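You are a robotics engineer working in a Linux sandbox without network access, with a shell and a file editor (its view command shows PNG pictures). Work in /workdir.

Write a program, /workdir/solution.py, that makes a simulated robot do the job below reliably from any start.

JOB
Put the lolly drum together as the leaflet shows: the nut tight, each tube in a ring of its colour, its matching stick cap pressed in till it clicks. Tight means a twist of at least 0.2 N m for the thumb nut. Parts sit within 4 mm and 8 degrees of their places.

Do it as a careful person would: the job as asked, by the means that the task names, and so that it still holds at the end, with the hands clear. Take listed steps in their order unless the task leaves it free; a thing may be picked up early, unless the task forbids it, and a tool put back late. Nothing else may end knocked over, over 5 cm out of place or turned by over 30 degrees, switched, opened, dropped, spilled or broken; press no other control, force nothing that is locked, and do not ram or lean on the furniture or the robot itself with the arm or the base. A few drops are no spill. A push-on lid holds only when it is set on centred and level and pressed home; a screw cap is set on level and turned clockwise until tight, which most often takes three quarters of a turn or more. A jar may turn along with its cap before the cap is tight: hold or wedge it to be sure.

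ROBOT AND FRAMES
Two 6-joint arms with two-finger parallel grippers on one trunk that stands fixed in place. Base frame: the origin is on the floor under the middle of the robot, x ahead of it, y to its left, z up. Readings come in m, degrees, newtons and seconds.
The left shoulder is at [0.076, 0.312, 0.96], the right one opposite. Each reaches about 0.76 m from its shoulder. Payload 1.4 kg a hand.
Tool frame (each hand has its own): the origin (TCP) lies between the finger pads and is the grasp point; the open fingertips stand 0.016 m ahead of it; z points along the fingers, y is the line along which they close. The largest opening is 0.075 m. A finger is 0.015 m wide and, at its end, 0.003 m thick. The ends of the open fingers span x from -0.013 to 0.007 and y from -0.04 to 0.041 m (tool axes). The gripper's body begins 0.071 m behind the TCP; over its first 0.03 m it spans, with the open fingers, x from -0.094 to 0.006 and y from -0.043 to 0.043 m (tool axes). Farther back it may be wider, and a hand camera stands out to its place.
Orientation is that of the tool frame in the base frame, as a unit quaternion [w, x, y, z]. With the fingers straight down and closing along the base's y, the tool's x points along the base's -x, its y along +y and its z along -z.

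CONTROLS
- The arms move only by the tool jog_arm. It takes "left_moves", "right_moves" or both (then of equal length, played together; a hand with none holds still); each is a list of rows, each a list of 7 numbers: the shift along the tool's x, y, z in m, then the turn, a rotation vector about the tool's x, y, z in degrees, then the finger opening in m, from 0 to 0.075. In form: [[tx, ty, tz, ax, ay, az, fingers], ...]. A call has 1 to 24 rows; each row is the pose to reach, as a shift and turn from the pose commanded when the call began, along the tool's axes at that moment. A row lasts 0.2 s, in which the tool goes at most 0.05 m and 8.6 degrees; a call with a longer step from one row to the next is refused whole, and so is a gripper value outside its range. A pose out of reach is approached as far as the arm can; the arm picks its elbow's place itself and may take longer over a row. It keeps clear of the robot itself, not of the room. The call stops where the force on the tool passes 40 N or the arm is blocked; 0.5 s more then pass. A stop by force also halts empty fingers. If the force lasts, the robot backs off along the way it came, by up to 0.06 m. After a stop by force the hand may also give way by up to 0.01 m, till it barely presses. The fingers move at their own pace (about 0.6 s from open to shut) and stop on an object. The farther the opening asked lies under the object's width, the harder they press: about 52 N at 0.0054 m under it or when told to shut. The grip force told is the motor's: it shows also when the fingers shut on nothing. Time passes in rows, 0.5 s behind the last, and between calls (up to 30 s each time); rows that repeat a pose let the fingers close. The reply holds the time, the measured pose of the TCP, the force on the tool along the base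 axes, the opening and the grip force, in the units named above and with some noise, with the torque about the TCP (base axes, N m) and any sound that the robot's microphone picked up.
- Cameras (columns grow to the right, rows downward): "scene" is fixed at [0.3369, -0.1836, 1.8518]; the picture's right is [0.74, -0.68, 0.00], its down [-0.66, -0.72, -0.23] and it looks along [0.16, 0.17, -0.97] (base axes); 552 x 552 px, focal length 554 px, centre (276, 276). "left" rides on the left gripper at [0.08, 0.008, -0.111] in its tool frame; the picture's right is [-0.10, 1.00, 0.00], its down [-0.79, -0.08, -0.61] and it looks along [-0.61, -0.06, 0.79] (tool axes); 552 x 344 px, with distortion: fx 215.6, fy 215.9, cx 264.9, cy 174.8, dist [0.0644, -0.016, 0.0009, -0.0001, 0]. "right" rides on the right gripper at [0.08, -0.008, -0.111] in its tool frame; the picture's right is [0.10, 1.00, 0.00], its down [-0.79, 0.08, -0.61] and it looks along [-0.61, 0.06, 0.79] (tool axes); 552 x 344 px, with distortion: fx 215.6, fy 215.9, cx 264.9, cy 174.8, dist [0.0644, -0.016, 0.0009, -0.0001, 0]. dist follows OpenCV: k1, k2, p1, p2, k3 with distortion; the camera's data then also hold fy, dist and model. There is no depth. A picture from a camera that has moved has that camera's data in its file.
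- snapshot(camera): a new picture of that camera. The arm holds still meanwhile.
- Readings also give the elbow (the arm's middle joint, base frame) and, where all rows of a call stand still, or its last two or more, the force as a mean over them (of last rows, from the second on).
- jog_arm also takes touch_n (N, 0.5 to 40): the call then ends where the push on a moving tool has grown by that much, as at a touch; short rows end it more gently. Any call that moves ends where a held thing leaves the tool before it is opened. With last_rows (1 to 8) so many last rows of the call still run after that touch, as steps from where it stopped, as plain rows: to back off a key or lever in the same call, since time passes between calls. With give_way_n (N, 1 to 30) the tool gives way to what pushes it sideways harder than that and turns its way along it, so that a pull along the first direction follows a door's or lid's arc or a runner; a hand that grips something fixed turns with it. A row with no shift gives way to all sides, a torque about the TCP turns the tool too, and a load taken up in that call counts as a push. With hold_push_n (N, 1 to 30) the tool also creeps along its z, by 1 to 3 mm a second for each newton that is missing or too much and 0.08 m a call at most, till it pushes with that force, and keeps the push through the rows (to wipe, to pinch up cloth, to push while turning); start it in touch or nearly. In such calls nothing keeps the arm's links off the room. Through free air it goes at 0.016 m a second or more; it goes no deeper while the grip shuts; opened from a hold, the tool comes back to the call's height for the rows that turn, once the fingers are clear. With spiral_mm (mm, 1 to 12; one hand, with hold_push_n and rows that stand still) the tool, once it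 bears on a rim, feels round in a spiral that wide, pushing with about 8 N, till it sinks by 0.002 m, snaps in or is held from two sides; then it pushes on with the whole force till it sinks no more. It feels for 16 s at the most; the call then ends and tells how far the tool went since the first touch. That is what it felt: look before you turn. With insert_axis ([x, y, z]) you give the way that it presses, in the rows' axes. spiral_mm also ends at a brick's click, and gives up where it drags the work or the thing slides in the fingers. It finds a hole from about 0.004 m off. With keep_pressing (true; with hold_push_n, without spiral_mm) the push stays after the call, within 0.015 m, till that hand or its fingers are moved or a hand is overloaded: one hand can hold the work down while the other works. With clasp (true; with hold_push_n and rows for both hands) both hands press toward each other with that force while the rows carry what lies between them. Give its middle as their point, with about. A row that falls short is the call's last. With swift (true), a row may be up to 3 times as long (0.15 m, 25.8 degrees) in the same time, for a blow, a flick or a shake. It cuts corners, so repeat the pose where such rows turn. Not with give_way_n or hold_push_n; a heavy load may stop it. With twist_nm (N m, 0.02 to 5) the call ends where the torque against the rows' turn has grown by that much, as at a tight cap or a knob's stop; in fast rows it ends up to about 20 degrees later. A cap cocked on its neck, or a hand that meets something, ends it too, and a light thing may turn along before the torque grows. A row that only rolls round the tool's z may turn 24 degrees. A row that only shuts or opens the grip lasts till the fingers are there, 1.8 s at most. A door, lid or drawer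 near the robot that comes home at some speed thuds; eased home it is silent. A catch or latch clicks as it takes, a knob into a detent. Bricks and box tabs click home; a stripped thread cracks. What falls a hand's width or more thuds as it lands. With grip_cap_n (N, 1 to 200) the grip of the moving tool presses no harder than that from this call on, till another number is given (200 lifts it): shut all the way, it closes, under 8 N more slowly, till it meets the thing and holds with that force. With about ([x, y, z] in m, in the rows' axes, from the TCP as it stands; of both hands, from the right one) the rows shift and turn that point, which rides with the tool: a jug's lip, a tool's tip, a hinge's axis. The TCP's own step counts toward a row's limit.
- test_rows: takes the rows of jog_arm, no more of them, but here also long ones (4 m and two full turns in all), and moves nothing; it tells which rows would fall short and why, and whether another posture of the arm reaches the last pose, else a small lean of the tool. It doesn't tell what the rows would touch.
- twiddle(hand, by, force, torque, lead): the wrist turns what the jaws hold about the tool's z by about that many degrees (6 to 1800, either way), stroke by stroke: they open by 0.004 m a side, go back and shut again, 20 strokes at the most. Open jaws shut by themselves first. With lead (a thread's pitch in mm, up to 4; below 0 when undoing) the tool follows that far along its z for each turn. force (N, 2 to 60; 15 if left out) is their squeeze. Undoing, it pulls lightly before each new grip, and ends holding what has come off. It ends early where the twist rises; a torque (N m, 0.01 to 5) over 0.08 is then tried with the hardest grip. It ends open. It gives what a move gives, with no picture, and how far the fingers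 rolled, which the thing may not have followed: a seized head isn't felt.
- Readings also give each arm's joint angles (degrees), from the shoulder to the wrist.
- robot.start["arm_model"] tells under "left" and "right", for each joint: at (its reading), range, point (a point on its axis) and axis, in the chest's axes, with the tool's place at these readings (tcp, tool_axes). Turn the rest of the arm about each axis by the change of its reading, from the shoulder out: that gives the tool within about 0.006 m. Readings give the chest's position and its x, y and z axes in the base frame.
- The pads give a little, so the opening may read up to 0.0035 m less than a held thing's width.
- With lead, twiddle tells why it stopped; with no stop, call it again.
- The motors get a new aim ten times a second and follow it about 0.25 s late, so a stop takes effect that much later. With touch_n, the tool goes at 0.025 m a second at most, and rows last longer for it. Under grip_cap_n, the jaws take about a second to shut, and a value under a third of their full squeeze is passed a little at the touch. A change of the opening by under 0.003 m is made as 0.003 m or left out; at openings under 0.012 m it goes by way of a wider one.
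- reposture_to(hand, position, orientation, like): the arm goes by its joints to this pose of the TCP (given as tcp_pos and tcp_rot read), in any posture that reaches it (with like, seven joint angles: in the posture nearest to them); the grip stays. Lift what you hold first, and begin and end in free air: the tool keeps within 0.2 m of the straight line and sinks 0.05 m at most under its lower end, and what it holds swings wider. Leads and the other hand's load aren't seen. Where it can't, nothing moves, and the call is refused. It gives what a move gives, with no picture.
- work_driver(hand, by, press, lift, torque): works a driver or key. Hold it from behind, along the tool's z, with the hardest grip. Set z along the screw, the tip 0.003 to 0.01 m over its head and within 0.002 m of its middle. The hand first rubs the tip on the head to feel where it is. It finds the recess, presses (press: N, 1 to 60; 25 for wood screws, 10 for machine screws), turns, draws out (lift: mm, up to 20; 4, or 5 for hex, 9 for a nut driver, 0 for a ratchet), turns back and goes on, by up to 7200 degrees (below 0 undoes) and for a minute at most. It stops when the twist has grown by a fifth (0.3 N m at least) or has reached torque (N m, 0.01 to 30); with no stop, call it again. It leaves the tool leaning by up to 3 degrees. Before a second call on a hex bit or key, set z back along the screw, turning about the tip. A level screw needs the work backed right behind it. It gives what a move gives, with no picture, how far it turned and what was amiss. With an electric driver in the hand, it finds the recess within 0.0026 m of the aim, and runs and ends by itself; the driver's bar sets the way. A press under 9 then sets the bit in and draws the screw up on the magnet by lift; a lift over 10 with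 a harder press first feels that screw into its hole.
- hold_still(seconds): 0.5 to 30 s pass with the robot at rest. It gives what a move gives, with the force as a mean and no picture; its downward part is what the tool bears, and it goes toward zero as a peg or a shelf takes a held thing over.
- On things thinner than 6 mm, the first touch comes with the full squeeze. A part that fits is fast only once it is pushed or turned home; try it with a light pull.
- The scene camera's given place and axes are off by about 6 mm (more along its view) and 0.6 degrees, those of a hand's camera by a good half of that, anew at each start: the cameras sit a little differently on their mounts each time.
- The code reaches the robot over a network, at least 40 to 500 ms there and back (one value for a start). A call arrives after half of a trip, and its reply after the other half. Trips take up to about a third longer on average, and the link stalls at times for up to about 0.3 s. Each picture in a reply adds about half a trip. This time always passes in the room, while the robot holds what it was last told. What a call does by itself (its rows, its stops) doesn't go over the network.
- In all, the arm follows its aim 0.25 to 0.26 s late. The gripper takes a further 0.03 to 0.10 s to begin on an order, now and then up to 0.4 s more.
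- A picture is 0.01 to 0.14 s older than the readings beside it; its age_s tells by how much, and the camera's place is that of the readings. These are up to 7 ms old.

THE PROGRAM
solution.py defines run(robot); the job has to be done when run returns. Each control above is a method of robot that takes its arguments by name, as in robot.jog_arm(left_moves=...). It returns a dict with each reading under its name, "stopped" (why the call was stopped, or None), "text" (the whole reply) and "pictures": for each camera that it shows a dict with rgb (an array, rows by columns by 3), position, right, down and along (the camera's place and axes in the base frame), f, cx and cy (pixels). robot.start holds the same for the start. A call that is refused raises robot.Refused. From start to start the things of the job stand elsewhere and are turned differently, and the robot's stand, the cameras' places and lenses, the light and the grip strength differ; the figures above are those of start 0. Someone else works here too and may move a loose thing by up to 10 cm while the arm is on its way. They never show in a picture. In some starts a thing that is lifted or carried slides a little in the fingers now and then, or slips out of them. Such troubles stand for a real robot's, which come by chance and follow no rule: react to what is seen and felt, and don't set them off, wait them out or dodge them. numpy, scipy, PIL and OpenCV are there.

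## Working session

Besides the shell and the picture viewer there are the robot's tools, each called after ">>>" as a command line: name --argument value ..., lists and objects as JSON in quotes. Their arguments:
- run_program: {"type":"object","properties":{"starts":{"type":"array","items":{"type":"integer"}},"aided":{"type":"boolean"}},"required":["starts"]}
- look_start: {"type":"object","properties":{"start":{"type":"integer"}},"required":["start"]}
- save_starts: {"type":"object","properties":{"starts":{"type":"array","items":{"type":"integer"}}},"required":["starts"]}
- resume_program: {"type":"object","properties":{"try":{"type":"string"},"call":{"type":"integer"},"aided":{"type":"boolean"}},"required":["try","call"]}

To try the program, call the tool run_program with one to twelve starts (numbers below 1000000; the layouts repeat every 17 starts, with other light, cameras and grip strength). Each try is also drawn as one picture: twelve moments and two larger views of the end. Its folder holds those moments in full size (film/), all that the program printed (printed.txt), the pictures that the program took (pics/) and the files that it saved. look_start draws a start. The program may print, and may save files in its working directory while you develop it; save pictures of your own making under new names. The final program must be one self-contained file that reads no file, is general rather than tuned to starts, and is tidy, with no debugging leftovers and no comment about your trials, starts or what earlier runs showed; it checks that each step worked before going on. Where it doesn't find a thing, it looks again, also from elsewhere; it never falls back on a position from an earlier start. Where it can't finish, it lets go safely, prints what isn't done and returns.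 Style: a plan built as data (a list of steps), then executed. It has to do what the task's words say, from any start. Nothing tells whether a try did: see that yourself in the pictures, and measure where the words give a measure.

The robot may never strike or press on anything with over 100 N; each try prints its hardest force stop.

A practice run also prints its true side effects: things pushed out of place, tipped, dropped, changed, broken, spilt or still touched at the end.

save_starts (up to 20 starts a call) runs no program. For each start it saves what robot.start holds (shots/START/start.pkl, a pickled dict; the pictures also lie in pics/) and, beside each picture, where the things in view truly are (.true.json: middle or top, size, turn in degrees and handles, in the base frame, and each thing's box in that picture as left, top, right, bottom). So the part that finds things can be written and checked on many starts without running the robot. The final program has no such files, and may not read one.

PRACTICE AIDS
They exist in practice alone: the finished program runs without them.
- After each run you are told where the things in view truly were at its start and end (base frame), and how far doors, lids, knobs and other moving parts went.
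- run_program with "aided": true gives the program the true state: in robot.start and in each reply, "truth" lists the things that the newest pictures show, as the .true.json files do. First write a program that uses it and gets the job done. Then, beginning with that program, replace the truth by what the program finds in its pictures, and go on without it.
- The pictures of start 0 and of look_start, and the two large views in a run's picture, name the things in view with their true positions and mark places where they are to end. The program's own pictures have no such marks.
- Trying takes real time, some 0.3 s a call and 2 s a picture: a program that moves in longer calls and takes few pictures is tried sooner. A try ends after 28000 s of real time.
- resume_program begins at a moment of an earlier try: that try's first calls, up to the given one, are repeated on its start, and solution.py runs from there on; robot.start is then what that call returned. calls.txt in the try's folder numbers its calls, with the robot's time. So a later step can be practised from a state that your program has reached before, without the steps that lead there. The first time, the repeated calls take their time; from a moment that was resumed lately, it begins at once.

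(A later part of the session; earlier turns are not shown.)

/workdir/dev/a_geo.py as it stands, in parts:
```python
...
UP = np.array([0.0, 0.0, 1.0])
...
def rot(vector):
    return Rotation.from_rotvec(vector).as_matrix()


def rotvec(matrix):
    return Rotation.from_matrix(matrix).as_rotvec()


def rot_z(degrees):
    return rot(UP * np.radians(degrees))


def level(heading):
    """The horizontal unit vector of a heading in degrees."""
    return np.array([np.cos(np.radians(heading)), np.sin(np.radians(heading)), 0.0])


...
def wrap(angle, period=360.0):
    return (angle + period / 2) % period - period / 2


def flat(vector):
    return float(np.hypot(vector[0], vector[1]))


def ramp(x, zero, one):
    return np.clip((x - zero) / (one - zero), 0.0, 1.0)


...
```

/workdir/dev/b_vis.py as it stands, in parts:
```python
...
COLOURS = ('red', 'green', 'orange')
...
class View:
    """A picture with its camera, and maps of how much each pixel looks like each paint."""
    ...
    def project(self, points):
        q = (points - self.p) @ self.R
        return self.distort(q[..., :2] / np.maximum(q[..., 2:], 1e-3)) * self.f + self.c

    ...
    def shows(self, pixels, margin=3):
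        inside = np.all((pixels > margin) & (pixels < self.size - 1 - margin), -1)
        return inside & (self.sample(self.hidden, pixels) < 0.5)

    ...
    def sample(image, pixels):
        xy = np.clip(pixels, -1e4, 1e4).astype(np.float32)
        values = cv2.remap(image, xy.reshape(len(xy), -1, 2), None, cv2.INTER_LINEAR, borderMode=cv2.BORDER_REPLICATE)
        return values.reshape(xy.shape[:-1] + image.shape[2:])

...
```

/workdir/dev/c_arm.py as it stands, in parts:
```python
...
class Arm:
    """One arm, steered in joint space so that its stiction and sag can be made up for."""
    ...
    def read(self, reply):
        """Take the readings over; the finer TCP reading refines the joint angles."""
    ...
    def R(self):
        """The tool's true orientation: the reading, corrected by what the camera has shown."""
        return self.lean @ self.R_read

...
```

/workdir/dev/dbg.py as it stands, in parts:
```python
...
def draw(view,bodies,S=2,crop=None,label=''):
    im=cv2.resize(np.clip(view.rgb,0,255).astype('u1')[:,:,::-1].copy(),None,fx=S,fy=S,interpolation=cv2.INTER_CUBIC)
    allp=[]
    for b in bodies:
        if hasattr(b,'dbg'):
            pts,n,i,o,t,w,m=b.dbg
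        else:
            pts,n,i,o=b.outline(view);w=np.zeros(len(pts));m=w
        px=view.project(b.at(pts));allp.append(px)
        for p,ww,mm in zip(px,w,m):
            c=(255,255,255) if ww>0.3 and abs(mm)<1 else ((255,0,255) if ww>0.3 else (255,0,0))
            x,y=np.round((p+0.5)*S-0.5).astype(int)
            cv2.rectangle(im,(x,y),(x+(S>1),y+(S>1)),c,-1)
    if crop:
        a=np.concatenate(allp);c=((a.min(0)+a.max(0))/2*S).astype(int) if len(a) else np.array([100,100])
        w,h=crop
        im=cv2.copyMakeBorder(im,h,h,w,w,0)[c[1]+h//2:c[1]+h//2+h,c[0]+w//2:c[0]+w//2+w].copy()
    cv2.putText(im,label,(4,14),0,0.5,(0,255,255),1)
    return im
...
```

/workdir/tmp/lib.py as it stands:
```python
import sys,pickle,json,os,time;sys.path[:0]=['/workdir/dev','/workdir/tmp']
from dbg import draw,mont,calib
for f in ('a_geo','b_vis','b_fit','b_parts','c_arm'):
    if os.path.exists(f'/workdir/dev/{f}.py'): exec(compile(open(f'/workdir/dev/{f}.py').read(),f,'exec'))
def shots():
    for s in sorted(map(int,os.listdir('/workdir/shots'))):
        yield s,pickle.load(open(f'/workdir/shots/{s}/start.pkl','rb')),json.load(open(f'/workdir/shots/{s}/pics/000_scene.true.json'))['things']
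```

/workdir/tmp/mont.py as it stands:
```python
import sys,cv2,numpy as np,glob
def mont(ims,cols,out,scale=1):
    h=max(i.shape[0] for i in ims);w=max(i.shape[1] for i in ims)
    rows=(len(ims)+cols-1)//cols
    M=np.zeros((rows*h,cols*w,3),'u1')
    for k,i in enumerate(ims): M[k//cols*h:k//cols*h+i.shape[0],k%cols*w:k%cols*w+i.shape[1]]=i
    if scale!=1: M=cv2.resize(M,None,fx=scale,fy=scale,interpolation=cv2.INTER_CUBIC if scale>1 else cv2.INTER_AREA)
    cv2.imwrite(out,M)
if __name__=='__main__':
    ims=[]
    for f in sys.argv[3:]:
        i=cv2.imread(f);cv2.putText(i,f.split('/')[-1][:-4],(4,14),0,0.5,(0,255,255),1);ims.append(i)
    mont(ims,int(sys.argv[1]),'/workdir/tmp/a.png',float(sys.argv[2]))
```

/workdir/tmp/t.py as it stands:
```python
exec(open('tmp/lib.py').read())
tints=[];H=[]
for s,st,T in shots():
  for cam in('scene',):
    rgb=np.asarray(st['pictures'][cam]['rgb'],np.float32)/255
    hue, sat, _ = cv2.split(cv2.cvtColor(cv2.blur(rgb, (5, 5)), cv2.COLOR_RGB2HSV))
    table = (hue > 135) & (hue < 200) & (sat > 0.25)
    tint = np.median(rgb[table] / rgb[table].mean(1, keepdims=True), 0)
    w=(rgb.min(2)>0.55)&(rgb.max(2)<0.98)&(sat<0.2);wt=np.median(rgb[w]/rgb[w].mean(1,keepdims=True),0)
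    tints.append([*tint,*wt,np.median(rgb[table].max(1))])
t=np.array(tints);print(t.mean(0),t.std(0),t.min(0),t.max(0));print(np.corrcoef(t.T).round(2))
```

```bash
cd /workdir && sed -i 's/hue, sat, _ = cv2.split(cv2.cvtColor(cv2.blur(rgb, (5, 5)), cv2.COLOR_RGB2HSV))/hue, sat, val = cv2.split(cv2.cvtColor(cv2.blur(rgb, (5, 5)), cv2.COLOR_RGB2HSV))/; s/table = (hue > 135) \& (hue < 200) \& (sat > 0.25)/table = (hue > 135) \& (hue < 200) \& (sat > 0.25) \& (val > 0.15) \& (rgb[..., 1] > 0.1)/' dev/b_vis.py tmp/t.py && python3 tmp/t.py
cat > dev/b_fit.py <<'EOF'
class Body:
    """Upright cylinders (x, y, radius, foot, top, paint) that move as one."""

    def __init__(self, pieces, p, R=np.eye(3)):
        self.pieces, self.p, self.R = pieces, np.array(p, float), R
        self.seen, self.support = 0, 0.0

    def at(self, local):
        return self.p + np.asarray(local) @ self.R.T

    def moved(self, shift):
        return Body(self.pieces, self.p + shift, self.R)

    @property
    def yaw(self):
        return np.degrees(np.arctan2(self.R[1, 0], self.R[0, 0]))

    @property
    def tilt(self):
        return np.degrees(np.arccos(min(self.R[2, 2], 1.0)))

    def depths(self, origin, rays):
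        """How far along each ray each piece is met (inf where it is missed)."""
        x, y, r, z0, z1 = np.array([piece[:5] for piece in self.pieces]).T
        o, d = (origin - self.p) @ self.R, rays @ self.R
        dx, dy, dz = (d[:, k:k + 1] for k in range(3))
        ox, oy, dz = o[0] - x, o[1] - y, dz + 1e-12
        a, b = dx * dx + dy * dy + 1e-12, ox * dx + oy * dy
        square = b * b - a * (ox * ox + oy * oy - r * r)
        root = np.sqrt(np.maximum(square, 0))
        ta, tb = (z0 - o[2]) / dz, (z1 - o[2]) / dz
        near = np.maximum((-b - root) / a, np.minimum(ta, tb))
        far = np.minimum((-b + root) / a, np.maximum(ta, tb))
        return np.where((square > 0) & (near <= far) & (near > 0), near, np.inf)

    def outline(self, view, others=(), spacing=2.5):
        """Visible edge points: body coordinates, picture normals, paints inside and outside."""
        eye = (view.p - self.p) @ self.R
        points, tangents, outward, owner = [], [], [], []
        for k, (x, y, r, z0, z1, paint) in enumerate(self.pieces):
            if paint == 'blind':
                continue
            step = spacing * np.linalg.norm(eye - (x, y, z1)) / view.f[0]
            a = np.linspace(0, 2 * np.pi, int(np.clip(2 * np.pi * r / step, 12, 160)), endpoint=False)
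            radial = np.stack([np.cos(a), np.sin(a), 0 * a], -1)
            for z in ([z1] if z1 - z0 < 5e-4 else [z0, z1]):
                points.append((x, y, z) + r * radial)
                tangents.append(np.cross(UP, radial))
                outward.append(radial)
                owner.append(np.full(len(a), k))
            gap = np.hypot(eye[0] - x, eye[1] - y)
            count = int(min((z1 - z0) * gap / np.linalg.norm(eye - (x, y, z1)) / step, 30))
            if count and gap > r:
                z = z0 + (np.arange(count) + 0.5) * (z1 - z0) / count
                for sign in (-1, 1):
                    a = np.arctan2(eye[1] - y, eye[0] - x) + sign * np.arccos(r / gap)
                    side = np.array([np.cos(a), np.sin(a), 0])
                    points.append((x, y, 0) + r * side + np.outer(z, UP))
                    tangents.append(np.tile(UP, (count, 1)))
                    outward.append(np.tile(side, (count, 1)))
                    owner.append(np.full(count, k))
        points, tangents, outward, owner = map(np.concatenate, (points, tangents, outward, owner))
        pixels = view.project(self.at(points))
        depth = (self.at(points) - view.p) @ view.R[:, 2]
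        along = view.project(self.at(points + 1e-4 * tangents)) - pixels
        normals = along[:, ::-1] * (1, -1) / (np.linalg.norm(along, axis=1, keepdims=True) + 1e-9)
        away = view.project(self.at(points + 1e-4 * outward)) - pixels
        normals *= np.where(np.sum(normals * away, 1, keepdims=True) < 0, -1, 1)
        bodies = [self, *others]
        paints = np.array([piece[5] for body in bodies for piece in body.pieces] + ['none'])

        def met(offset):
            rays = view.rays(pixels + offset * normals)
            table = np.hstack([body.depths(view.p, rays) for body in bodies] + [np.full((len(rays), 1), 99.0)])
            return table.argmin(1), table.min(1)
        (inner, _), (outer, outer_depth) = met(-0.6), met(0.6)
        keep = view.shows(pixels) & (depth > 0.02) & (inner == owner) & (outer != owner)
        keep &= (outer_depth > depth - 0.004) & (paints[inner] != paints[outer])
        self.owner = owner[keep]  #DEV
        return points[keep], normals[keep], paints[inner][keep], paints[outer][keep]


def contrast(view, pixels, inner, outer):
    """For pixels across edges: a value that falls where the expected edge is, and whether there is one."""
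    out = np.zeros(pixels.shape[:2], np.float32)
    known = np.zeros(len(pixels), bool)
    cues = [(inner == 'bore', 'bright', -2)]
    cues += [(side == paint, paint, sign) for side, sign in ((inner, 1), (outer, -1)) for paint in (*COLOURS, 'dark')]
    cues += [(inner == 'shiny', 'bright', 2), (outer == 'shiny', 'bright', -2)]
    for pick, paint, sign in cues:
        pick = pick & ~known
        if pick.any():
            out[pick] = sign * view.sample(view.maps[paint], pixels[pick])
            known |= pick
    return out, known


def find_edges(view, pixels, normals, inner, outer, reach):
    """Where the edge truly lies along each normal (pixels), and how plain it is."""
    steps = np.arange(-reach - 3, reach + 3.1, 0.5)
    path = pixels[:, None] + steps[:, None] * normals[:, None]
    rgb = view.sample(view.rgb, path)
    value, known = contrast(view, path, inner, outer)
    change = 3.2 * np.linalg.norm(rgb[:, 4:-8] - rgb[:, 8:-4], axis=2)
    fall = value[:, 3:-9] - value[:, 9:-3]
    response = np.where(known[:, None], np.maximum(fall, 0) * np.sqrt(np.minimum(change, 1.5) + 0.1), change)
    offsets = steps[6:-6]
    response *= view.sample(view.hidden, path[:, 6:-6]) < 0.5
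    best = np.argmax(np.minimum(response, 0.3 + 0.2 * response) * (1 - 0.3 * (offsets / reach) ** 2), 1)
    rows = np.arange(len(pixels))
    window = rgb[rows[:, None], best[:, None] + np.arange(1, 12)]
    way = window[:, 0] - window[:, -1]
    slope = np.maximum(np.einsum('nkc,nc->nk', window[:, :-2] - window[:, 2:], way), 0) ** 2 + 1e-15
    return offsets[best] + slope @ np.arange(-2, 2.1, 0.5) / slope.sum(1), ramp(response[rows, best], 0.05, 0.25)


def shift_onto(view, body, others, reach):
    """Slide the body across the picture to where its outline matches best."""
    points, normals, inner, outer = body.outline(view, others, spacing=5)
    if len(points) < 8:
        return
    pixels = view.project(body.at(points))
    line = np.arange(-reach, reach + 1, 2.0)
    shifts = np.stack(np.meshgrid(line, line), -1).reshape(-1, 2)
    a, b = ((pixels + s * normals)[:, None] + shifts for s in (-2.5, 2.5))
    (inside, known), (outside, _) = contrast(view, a, inner, outer), contrast(view, b, inner, outer)
    change = 1.6 * np.linalg.norm(view.sample(view.rgb, a) - view.sample(view.rgb, b), axis=2)
    score = np.where(known[:, None], np.clip(inside - outside, -0.3, 0.6), np.minimum(change, 0.3))
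    score = np.mean(score * view.shows(b), 0)
    best = shifts[np.argmax(score * (1 - 0.15 * np.sum(shifts ** 2, 1) / reach ** 2))]
    middle = body.at(points.mean(0))
    ray = view.rays(view.project(middle) + best)
    body.p = body.p + view.p + ray * np.linalg.norm(middle - view.p) / np.linalg.norm(ray) - middle


def fit(view, body, others=(), slide=0, reaches=(6, 4, 2.5, 2), shift=(0.02, 0.02, 0.02), tilt=5.0, yaw=10.0):
    """The body, moved to match the picture; shift (m), tilt and yaw (degrees) say how far it may be off."""
    p0, R0, body = body.p, body.R, body.moved(0.0)
    prior = np.diag(1 / np.array([*shift, *np.radians([tilt, tilt, yaw])]) ** 2)
    if slide:
        shift_onto(view, body, others, slide)
    for reach in reaches:
        points, normals, inner, outer = body.outline(view, others)
        if len(points) < 8:
            return body
        pixels = view.project(body.at(points))
        offset, weight = find_edges(view, pixels, normals, inner, outer, reach)
        target = np.sum(pixels * normals, 1) + offset
        for scale in (reach, reach / 2, reach / 3):
            world = body.at(points)
            across = np.sum(view.project(world) * normals, 1)
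            slope = np.stack([np.sum(view.project(world + e) * normals, 1) - across for e in 1e-5 * np.eye(3)], 1) / 1e-5
            J = np.hstack([slope, np.cross(world - body.p, slope)])
            miss = target - across
            w = weight / (1 + (miss / scale) ** 2) ** 2 / 1.5 ** 2
            drift = np.concatenate([body.p - p0, rotvec(body.R @ R0.T)])
            step = np.linalg.solve(J.T @ (J * w[:, None]) + prior, J.T @ (w * miss) - prior @ drift)
            body.p, body.R = body.p + step[:3], rot(step[3:]) @ body.R
        miss = miss - J @ step
    good = (weight > 0.3) & (np.abs(miss) < 1.0)
    body.seen, body.support = int(good.sum()), good.mean()
    body.dbg = (points, normals, inner, outer, target, weight, miss)  #DEV
    body.spread = np.sqrt(np.diag(np.linalg.inv(J.T @ (J * w[:, None]) + prior)))  #DEV
    return body
EOF
sed -i 's/np.clip(view.rgb,0,255)/np.clip(view.rgb*255,0,255)/' dev/dbg.py
```

```text
[0.7632 1.177  1.0589 1.0237 1.0222 0.9538 0.4864] [0.0308 0.0178 0.0351 0.0304 0.0097 0.0297 0.0649] [0.6877 1.1377 0.9969 0.9535 0.9935 0.9034 0.3255] [0.8242 1.2211 1.1336 1.0905 1.0396 1.0245 0.6196]
[[ 1.   -0.04 -0.86  0.75 -0.1  -0.74  0.22]
 [-0.04  1.   -0.48  0.46  0.4  -0.61 -0.68]
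 [-0.86 -0.48  1.   -0.9  -0.12  0.97  0.16]
 [ 0.75  0.46 -0.9   1.   -0.24 -0.94 -0.43]
 [-0.1   0.4  -0.12 -0.24  1.   -0.09  0.29]
 [-0.74 -0.61  0.97 -0.94 -0.09  1.    0.34]
 [ 0.22 -0.68  0.16 -0.43  0.29  0.34  1.  ]]
```

```bash
cd /workdir && sed -i 's/TABLE_TINT = .*/TABLE_TINT = np.array([0.76, 1.18, 1.06])/' dev/b_vis.py && cat > dev/b_parts.py <<'EOF'
# ---------------------------------------------------------------- parts (origin: middle of the foot)

TABLE = 0.72
DRUM_RADIUS, RIM, STUD_TOP = 0.097, 0.0923, 0.134
PLATE_TOP, HUB_TOP = 0.004, 0.028
TUBE_LENGTH, COLLAR = 0.092, 0.0714
CAP_LENGTH, FLANGE = 0.083, 0.0552
NUT_HEIGHT = 0.016
SKIN = 1e-4

RINGS = [(0.066 * level(60 * k), COLOURS[k % 3]) for k in range(6)]
TUBE_SLOTS = [np.array([(k % 3 - 1) * 0.064, (0.5 - k // 3) * 0.064, 0.008]) for k in range(6)]
CAP_SLOTS = [np.array([(k % 3 - 1) * 0.054, (0.5 - k // 3) * 0.056, 0.010]) for k in range(6)]

DRUM = [(0, 0, DRUM_RADIUS, RIM - 0.003, RIM, 'shiny'), (0, 0, 0.0905, RIM, RIM + SKIN, 'inside'),
        (0, 0, 0.0032, 0.121, STUD_TOP, 'stud')]
PLATE = [(0, 0, 0.097, PLATE_TOP - SKIN, PLATE_TOP, 'steel'), (0, 0, 0.019, PLATE_TOP, HUB_TOP, 'hub'),
         (0, 0, 0.0043, HUB_TOP, HUB_TOP + SKIN, 'bore')]
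PLATE += [(*spot[:2], radius, PLATE_TOP, PLATE_TOP + k * SKIN, paint) for spot, colour in RINGS
          for k, radius, paint in ((1, 0.0235, colour), (2, 0.0153, 'hole'))]
NUT = [(0, 0, 0.015, 0.007, NUT_HEIGHT, 'dark')]


def tube(colour, foot=np.zeros(3), shown=0.0):
    """A tube's pieces; its clear body shows from the given height up."""
    x, y, z = foot
    return [(x, y, 0.017, z + COLLAR, z + TUBE_LENGTH, colour), (x, y, 0.013, z + shown, z + COLLAR, 'clear'),
            (x, y, 0.01015, z + TUBE_LENGTH, z + TUBE_LENGTH + SKIN, 'bore')]


def cap(colour, foot=np.zeros(3)):
    x, y, z = foot
    return [(x, y, 0.0155, z + FLANGE, z + FLANGE + 0.0017, colour), (x, y, 0.0063, z + FLANGE + 0.0017, z + CAP_LENGTH, colour)]


def circle(middle, radius, count=24):
    return np.asarray(middle) + radius * np.array([level(a) for a in np.arange(count) * 360 / count])


def colour_at(view, middle, radius):
    """The paint of a level ring, and how much of it shows."""
    amounts = [view.paint(colour, circle(middle, radius)).mean() for colour in COLOURS]
    return COLOURS[int(np.argmax(amounts))], max(amounts)


# Circles (paint, middle, radius, weight) at one height by which a thing is found from above.
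PATTERNS = {
    'plate': (PLATE_TOP, [(colour, spot, radius, weight) for spot, colour in RINGS
                          for radius, weight in ((0.0195, 1 / 6), (0.006, -1 / 12), (0.031, -1 / 12))]),
    'drum': (RIM, [('steel', (0, 0), 0.094, 0.5), ('steel', (0, 0), 0.06, 0.5), ('table', (0, 0), 0.08, -1),
                   ('steel', (0, 0), 0.108, -0.5), ('painted', (0, 0), 0.066, -1), ('bright', (0, 0), 0.094, 1),
                   ('bright', (0, 0), 0.102, -1)]),
    'nut': (NUT_HEIGHT, [('table', (0, 0), 0.024, 1), ('table', (0, 0), 0.008, -1), ('painted', (0, 0), 0.008, -1),
                         ('bright', (0, 0), 0.024, 1), ('bright', (0, 0), 0.009, -1)]),
    'tubes': (0.1, [('painted', spot, radius, weight) for spot in TUBE_SLOTS
                    for radius, weight in ((0.0135, 1 / 6), (0.003, -1 / 18), (0.025, -1 / 9))]),
    'caps': (0.067, [('painted', spot, radius, weight) for spot in CAP_SLOTS
                     for radius, weight in ((0.011, 1 / 12), (0.003, 1 / 12), (0.023, -1 / 6))])}


def search(view, name, zone=((0.37, 0.80), (-0.45, 0.50)), cell=0.002):
    """The best place on the table for a thing's pattern: middle, yaw and score."""
    height, marks = PATTERNS[name]
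    border = int(0.12 / cell)
    x, y = np.meshgrid(*(np.arange(low - border * cell, high + border * cell, cell) for low, high in zone), indexing='ij')
    pixels = view.project(np.stack([x, y, np.full_like(x, TABLE + height)], -1))
    shown, rings = view.shows(pixels), {}
    for paint, radius in {(mark[0], mark[2]) for mark in marks}:
        span = np.arange(-int(radius / cell) - 2, int(radius / cell) + 3)
        kernel = ramp(np.abs(np.hypot(*np.meshgrid(span, span)) - radius / cell), 1.5, 0.5)
        rings[paint, radius] = cv2.filter2D(view.sample(view.maps[paint], pixels) * shown, -1, kernel / kernel.sum())
    best = (None, 0.0, -np.inf)
    for yaw in np.arange(-180, 0, 3.0) if np.any([mark[1][:2] for mark in marks]) else [0.0]:
        score = 0.0
        for paint, middle, radius, weight in marks:
            i, j = border + np.rint(rot_z(yaw)[:2, :2] @ middle[:2] / cell).astype(int)
            score = score + weight * rings[paint, radius][i:i + x.shape[0] - 2 * border, j:j + x.shape[1] - 2 * border]
        i, j = np.add(np.unravel_index(np.argmax(score), score.shape), border)
        if score.max() > best[2]:
            best = (np.array([x[i, j], y[i, j], TABLE]), yaw, score.max())
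        search.last = score  #DEV
    return best
EOF
cat > tmp/s1.py <<'EOF'
exec(open('tmp/lib.py').read())
key={'plate':'plate','drum':'lolly drum','nut':'nut','tubes':'lolly tube','caps':'stick cap'}
res={k:[] for k in key};t0=time.time()
for s,st,T in shots():
    v=View(st['pictures']['scene'])
    for n in key:
        tt=[t for t in T if key[n] in t['name']]
        p,yaw,sc=search(v,n)
        if not tt or (n in('tubes','caps') and len(tt)<6): res[n].append((s,np.nan,np.nan,sc));continue
        c=np.mean([t['centre'] for t in tt],0);e=flat(p-c);dy=wrap(yaw-tt[0]['yaw'],180) if n not in('drum','nut') else 0
        res[n].append((s,e*1e3,dy,sc))
print(time.time()-t0)
for n,r in res.items():
    r=np.array(r);ok=(r[:,1]<45)&(abs(r[:,2])<6)
    print(n,'ok',ok.sum(),'err',np.percentile(r[ok,1],[50,90,100]).round(0),'scores',np.sort(r[ok,3])[[0,1,2,3,10,25,-1]].round(2),'bad',r[~ok].round(2).tolist())
EOF
python3 tmp/s1.py
```

```text
29.705241441726685
plate ok 57 err [ 9. 18. 26.] scores [0.78 0.8  0.81 0.83 0.85 0.88 0.94] bad []
drum ok 57 err [ 9. 15. 25.] scores [0.92 0.96 0.96 1.   1.09 1.14 1.21] bad []
nut ok 55 err [ 9. 18. 24.] scores [0.85 0.94 0.94 0.97 1.13 1.23 1.38] bad [[11.0, 76.55, 0.0, 0.89], [113.0, 72.25, 0.0, 0.65]]
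tubes ok 57 err [ 8. 14. 24.] scores [0.35 0.37 0.43 0.44 0.5  0.57 0.74] bad []
caps ok 56 err [ 9. 17. 23.] scores [0.31 0.33 0.35 0.35 0.37 0.41 0.57] bad [[135.0, 451.1, -51.0, 0.47]]
```

```bash
cd /workdir && cat > tmp/f2.py <<'EOF'
exec(open('tmp/lib.py').read())
EDGE=np.array([(-24.2,0,-4),(-20.5,0,2),(-16.5,0,8),(-12.2,0,11.5),(-9.3,0,14.6),(-6.3,0,16.2),(-2,0,16.4),(3,0,16),(6,.7,9.5),(6,1.5,5.3),(6,2.1,1.9),(6,2.9,-2.5),(6,4,-7.7),(6,5,-13.6),(6,7.7,-20.7),(6,10.8,-28.7)])/1e3
def toolview(st,side):
    v=View(st['pictures'][side]);q=st[side+'_tcp_rot'];R=Rotation.from_quat([*q[1:],q[0]]).as_matrix()
    v.p=R.T@(v.p-st[side+'_tcp_pos']);v.R=R.T@v.R;return v
def mount(v,opening,EDGE):
    pts=[];nr=[]
    for sg in(-1,1):
        P=(EDGE+[0,opening/2,0])*[1,sg,1];px=v.project(P);t=np.gradient(px,axis=0);n=t[:,::-1]*[1,-1]/np.linalg.norm(t,axis=1,keepdims=True)
        n*=np.sign(np.sum(n*(px-px.mean(0))));pts.append(P);nr.append(n)
    pts=np.concatenate(pts);nr=np.concatenate(nr);best=np.zeros(3)
    for step,gap in((0.0015,2.0),(0.0004,1.2),(0.0001,1.0)):
        g=np.arange(-7,8)*step;S=best+np.stack(np.meshgrid(g,g,g),-1).reshape(-1,3)
        px=v.project(pts-S[:,None]);a,b=(v.sample(v.maps['bright'],px+s*gap*nr) for s in(-1,1))
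        sc=np.mean((b-a)/(a+b+0.05),1);best=S[sc.argmax()]
    px=v.project(pts-best);off,w=find_edges(v,px,nr,np.array(['dark']*len(px)),np.array(['none']*len(px)),2)
    return best,sc.max(),off,w,px
ims=[]
for side in('left','right'):
    M=[];O=[];N=[]
    for s,st,T in shots():
        v=toolview(st,side);N.append(v.p.copy())
        m,sc,off,w,px=mount(v,st[side+'_opening'],EDGE);M.append([*m*1e3,sc,st[side+'_opening']]);O.append(np.where(w>.5,off,np.nan))
        if s in(0,3,5,104,111,120):
            im=cv2.resize((np.clip(v.rgb,0,1)**.7*255).astype('u1')[:,:,::-1].copy(),None,fx=3,fy=3,interpolation=cv2.INTER_CUBIC)
            for p in px: cv2.circle(im,tuple(np.round((p+.5)*3-.5).astype(int).tolist()),1,(0,0,255),-1)
            ims.append(im[390:690,480:1170])
    M=np.array(M);g=M[:,3]>0.2
    print(side,np.mean(N,0),np.std(N,0),g.sum(),M[g].mean(0),M[g].std(0),np.abs(M[g]).max(0),np.sort(M[:,3])[:10]);print(np.nanmedian(O,0).round(1).reshape(2,-1))
mont(ims,2,'tmp/a.png',0.8)
EOF
python3 tmp/f2.py
```

```text
left [ 0.0804  0.0079 -0.1108] [0.001  0.0008 0.0005] 57 [-3.0404 -0.1386  3.0614  0.3065  0.075 ] [3.0151 2.5141 3.7276 0.0387 0.0001] [10.      5.8    12.      0.4019  0.0751] [0.2317 0.2355 0.2381 0.2415 0.2522 0.2568 0.2633 0.2635 0.2639 0.2669]
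[[ 0.4  0.2 -0.1  0.3  0.2  0.4  0.3 -0.2  0.3  0.2  0.2  0.2  0.   0.2  0.3  0.7]
 [ 0.6  0.7  0.5  0.8  0.8  0.9  0.7 -0.   0.6  0.6  0.6  0.6  0.4  0.6  0.7  1.1]]
right [ 0.0804 -0.0079 -0.1114] [0.0004 0.0004 0.0002] 57 [-4.1386 -0.0579  3.5211  0.3494  0.075 ] [2.7356 2.1001 3.3494 0.0406 0.0001] [10.9     5.6    12.6     0.4395  0.0751] [0.2703 0.2778 0.2851 0.2917 0.294  0.2958 0.3025 0.3035 0.3082 0.3083]
[[ 0.7  0.7  0.5  0.7  0.7  0.8  0.7 -0.1  0.7  0.6  0.6  0.6  0.4  0.6  0.7  1.2]
 [ 0.4  0.2 -0.1  0.3  0.3  0.4  0.3 -0.2  0.3  0.2  0.2  0.2  0.   0.3  0.4  0.7]]
```

View /workdir/tmp/a.png

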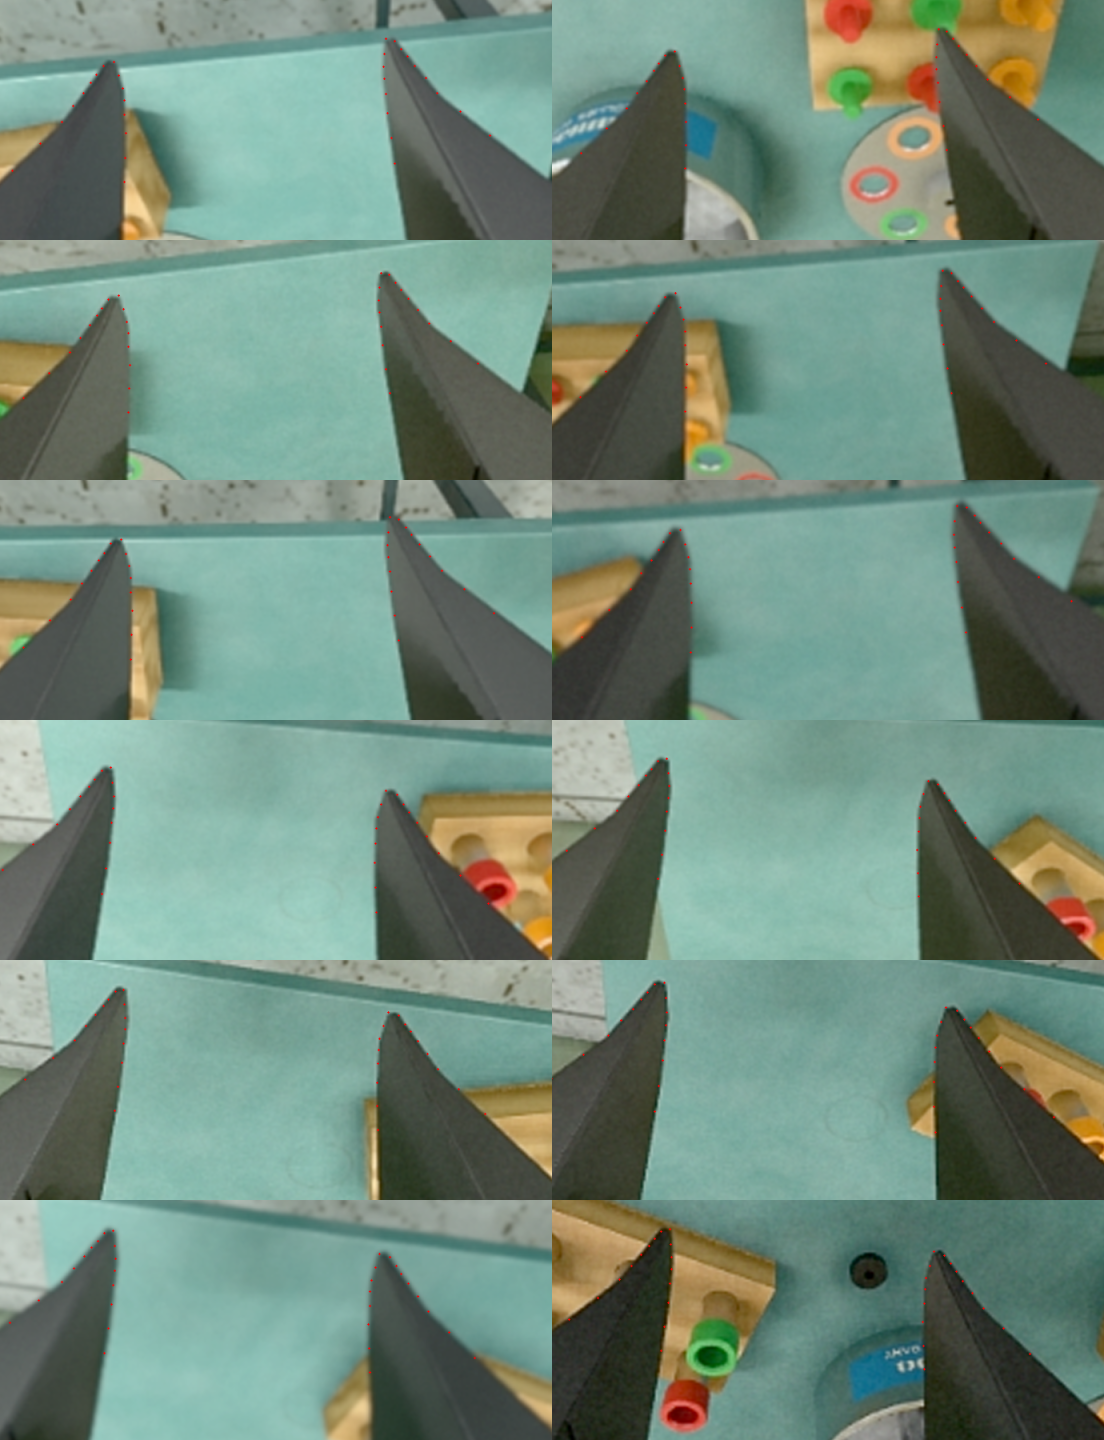

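```bash
cd /workdir && cat > tmp/f3.py <<'EOF'
exec(open('tmp/f2.py').read().split('ims=[]')[0])
from scipy.optimize import least_squares
print([ (s,(toolview(st,'left').p*1e3).round(1).tolist()) for s,st,T in shots() if abs(toolview(st,'left').p[0]-.0804)>.001])
for run in('005_start0','005_start10'):
    log=pickle.load(open(f'runs/{run}/log.pkl','rb'))
    for k in range(24,30):
        r=log[k];side=r['cmd'][0];st={**r['read'],'pictures':r['pictures']};v=toolview(st,side);o=st[side+'_opening']
        out=[]
        for w0 in(0,0.0005,0.001,0.0015):
            m,sc,off,w,px=mount(v,o+2*w0,EDGE);out.append((m*1e3).round(1).tolist()+[round(float(sc),2)])
        print(run,side,o,out)
EOF
python3 tmp/f3.py
```

```text
[(0, [81.6, 7.8, -110.9]), (1, [81.5, 8.3, -110.9]), (9, [78.3, 7.8, -107.6]), (14, [79.2, 7.8, -110.7]), (15, [82.2, 7.6, -110.9]), (101, [81.5, 7.1, -111.0]), (102, [79.2, 7.4, -111.2]), (103, [78.8, 7.9, -111.0]), (111, [79.2, 8.1, -110.7]), (119, [79.4, 7.9, -110.7]), (120, [81.8, 8.8, -110.8]), (121, [82.0, 7.2, -110.7]), (124, [81.8, 8.7, -110.9]), (127, [81.6, 8.1, -110.9]), (129, [79.0, 7.3, -110.8]), (132, [81.8, 8.3, -110.6]), (134, [79.1, 8.9, -111.0]), (135, [81.6, 7.9, -110.8]), (136, [81.5, 7.1, -110.9]), (137, [79.1, 7.3, -111.2])]
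005_start0 right 0.075 [[-1.0, 0.4, 7.4, 0.49], [0.0, 0.3, 6.1, 0.49], [1.0, 0.2, 4.5, 0.49], [2.0, 0.1, 2.9, 0.49]]
005_start0 right 0.075 [[-2.3, 0.2, 7.4, 0.36], [-1.3, 0.1, 5.8, 0.36], [-0.4, 0.0, 4.4, 0.36], [0.8, -0.1, 2.2, 0.36]]
005_start0 right 0.05 [[-3.3, 0.4, 8.7, 0.36], [-1.8, 0.3, 6.6, 0.36], [-0.3, 0.1, 4.1, 0.36], [1.3, 0.0, 1.6, 0.36]]
005_start0 right 0.032 [[-4.7, 0.5, 10.0, 0.34], [-2.7, 0.3, 7.3, 0.34], [-0.3, 0.1, 3.3, 0.34], [1.9, 0.0, 0.1, 0.34]]
005_start0 right 0.012 [[-5.2, 0.6, 8.0, 0.3], [-4.1, 0.5, 7.9, 0.33], [-2.4, 0.4, 6.5, 0.33], [2.6, -0.1, -1.0, 0.33]]
005_start0 right 0.0 [[-0.2, 0.2, 2.7, 0.16], [2.2, 0.0, -0.0, 0.19], [2.1, 0.0, 1.7, 0.2], [1.5, 0.0, 4.3, 0.2]]
005_start10 right 0.075 [[-3.1, -3.0, 0.8, 0.49], [-2.2, -3.1, -0.8, 0.49], [-1.2, -3.2, -2.6, 0.49], [-0.1, -3.4, -4.7, 0.49]]
005_start10 right 0.075 [[-4.3, -2.6, 1.7, 0.35], [-3.4, -2.7, 0.3, 0.36], [-2.5, -2.8, -1.1, 0.36], [-1.6, -2.9, -2.6, 0.35]]
005_start10 right 0.0499 [[-5.4, -2.4, 3.3, 0.34], [-4.1, -2.6, 1.2, 0.34], [-2.5, -2.8, -1.5, 0.34], [-1.1, -3.0, -3.9, 0.34]]
005_start10 right 0.0319 [[-7.5, -2.1, 6.4, 0.34], [-4.3, -2.5, 0.3, 0.34], [-3.0, -2.7, -1.2, 0.34], [-0.5, -3.0, -5.6, 0.34]]
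005_start10 right 0.0121 [[-10.0, -1.9, 8.2, 0.36], [-5.1, -2.6, 0.5, 0.35], [-4.2, -2.6, 0.7, 0.36], [-0.9, -3.1, -4.5, 0.34]]
005_start10 right 0.0 [[-3.8, -2.5, -1.0, 0.21], [-0.9, -3.0, -4.5, 0.23], [-0.7, -3.0, -3.1, 0.22], [-1.8, -2.9, 0.8, 0.21]]
```

```bash
cd /workdir
cat > tmp/t.py <<'EOF'
exec(open('tmp/lib.py').read())
C=[];P={'left':[],'right':[]}
for s,st,T in shots():
    C.append([s,*st['pictures']['scene']['position']])
    for side in P:
        A=Arm(type('R',(),{'start':st})(),side);P[side].append([*A.p,np.degrees(np.arccos(-A.R[2,2])),*np.degrees(A.q),A.opening,*A.base])
C=np.array(C);print(C.min(0),C.max(0));print(C[np.argsort(-abs(C[:,2]))[:8]].round(2))
for side in P: a=np.array(P[side]);print(side,'\n',a.min(0).round(3),'\n',a.max(0).round(3))
print([k for k in st if k!='text'])
EOF
python3 tmp/t.py
```

```text
[ 0.      0.1021 -0.6402  1.5853] [139.       0.4319   0.6403   2.2035]
[[135.     0.35   0.64   1.66]
 [126.     0.29  -0.64   1.59]
 [130.     0.31   0.61   1.66]
 [119.     0.43  -0.59   1.67]
 [102.     0.37  -0.33   1.81]
 [ 10.     0.3    0.33   1.82]
 [ 11.     0.35   0.31   1.85]
 [109.     0.28  -0.31   1.8 ]]
left 
 [  0.248   0.115   0.957   0.147 -31.87    4.145  85.256  70.062  -0.536 -31.608   0.075   0.06    0.3     0.96 ] 
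 [  0.375   0.483   1.027   1.122  37.681  20.221 104.636  85.959   0.8    37.588   0.075   0.06    0.3     0.96 ]
right 
 [  0.266  -0.459   0.957   0.114 -31.941   4.639  82.14   70.22   -0.817 -31.706   0.075   0.06   -0.3     0.96 ] 
 [  0.323  -0.086   1.019   0.902  35.062  22.511 104.29   84.274   0.384  34.692   0.075   0.06   -0.3     0.96 ]
['stopped', 't', 'left_tcp_pos', 'left_tcp_rot', 'left_contact_force', 'left_wrist_torque', 'left_opening', 'left_grasp_force', 'left_joint angles', 'left_elbow', 'right_tcp_pos', 'right_tcp_rot', 'right_contact_force', 'right_wrist_torque', 'right_opening', 'right_grasp_force', 'right_joint angles', 'right_elbow', 'chest position', 'chest axes', 'pictures', 'arm_model']
```

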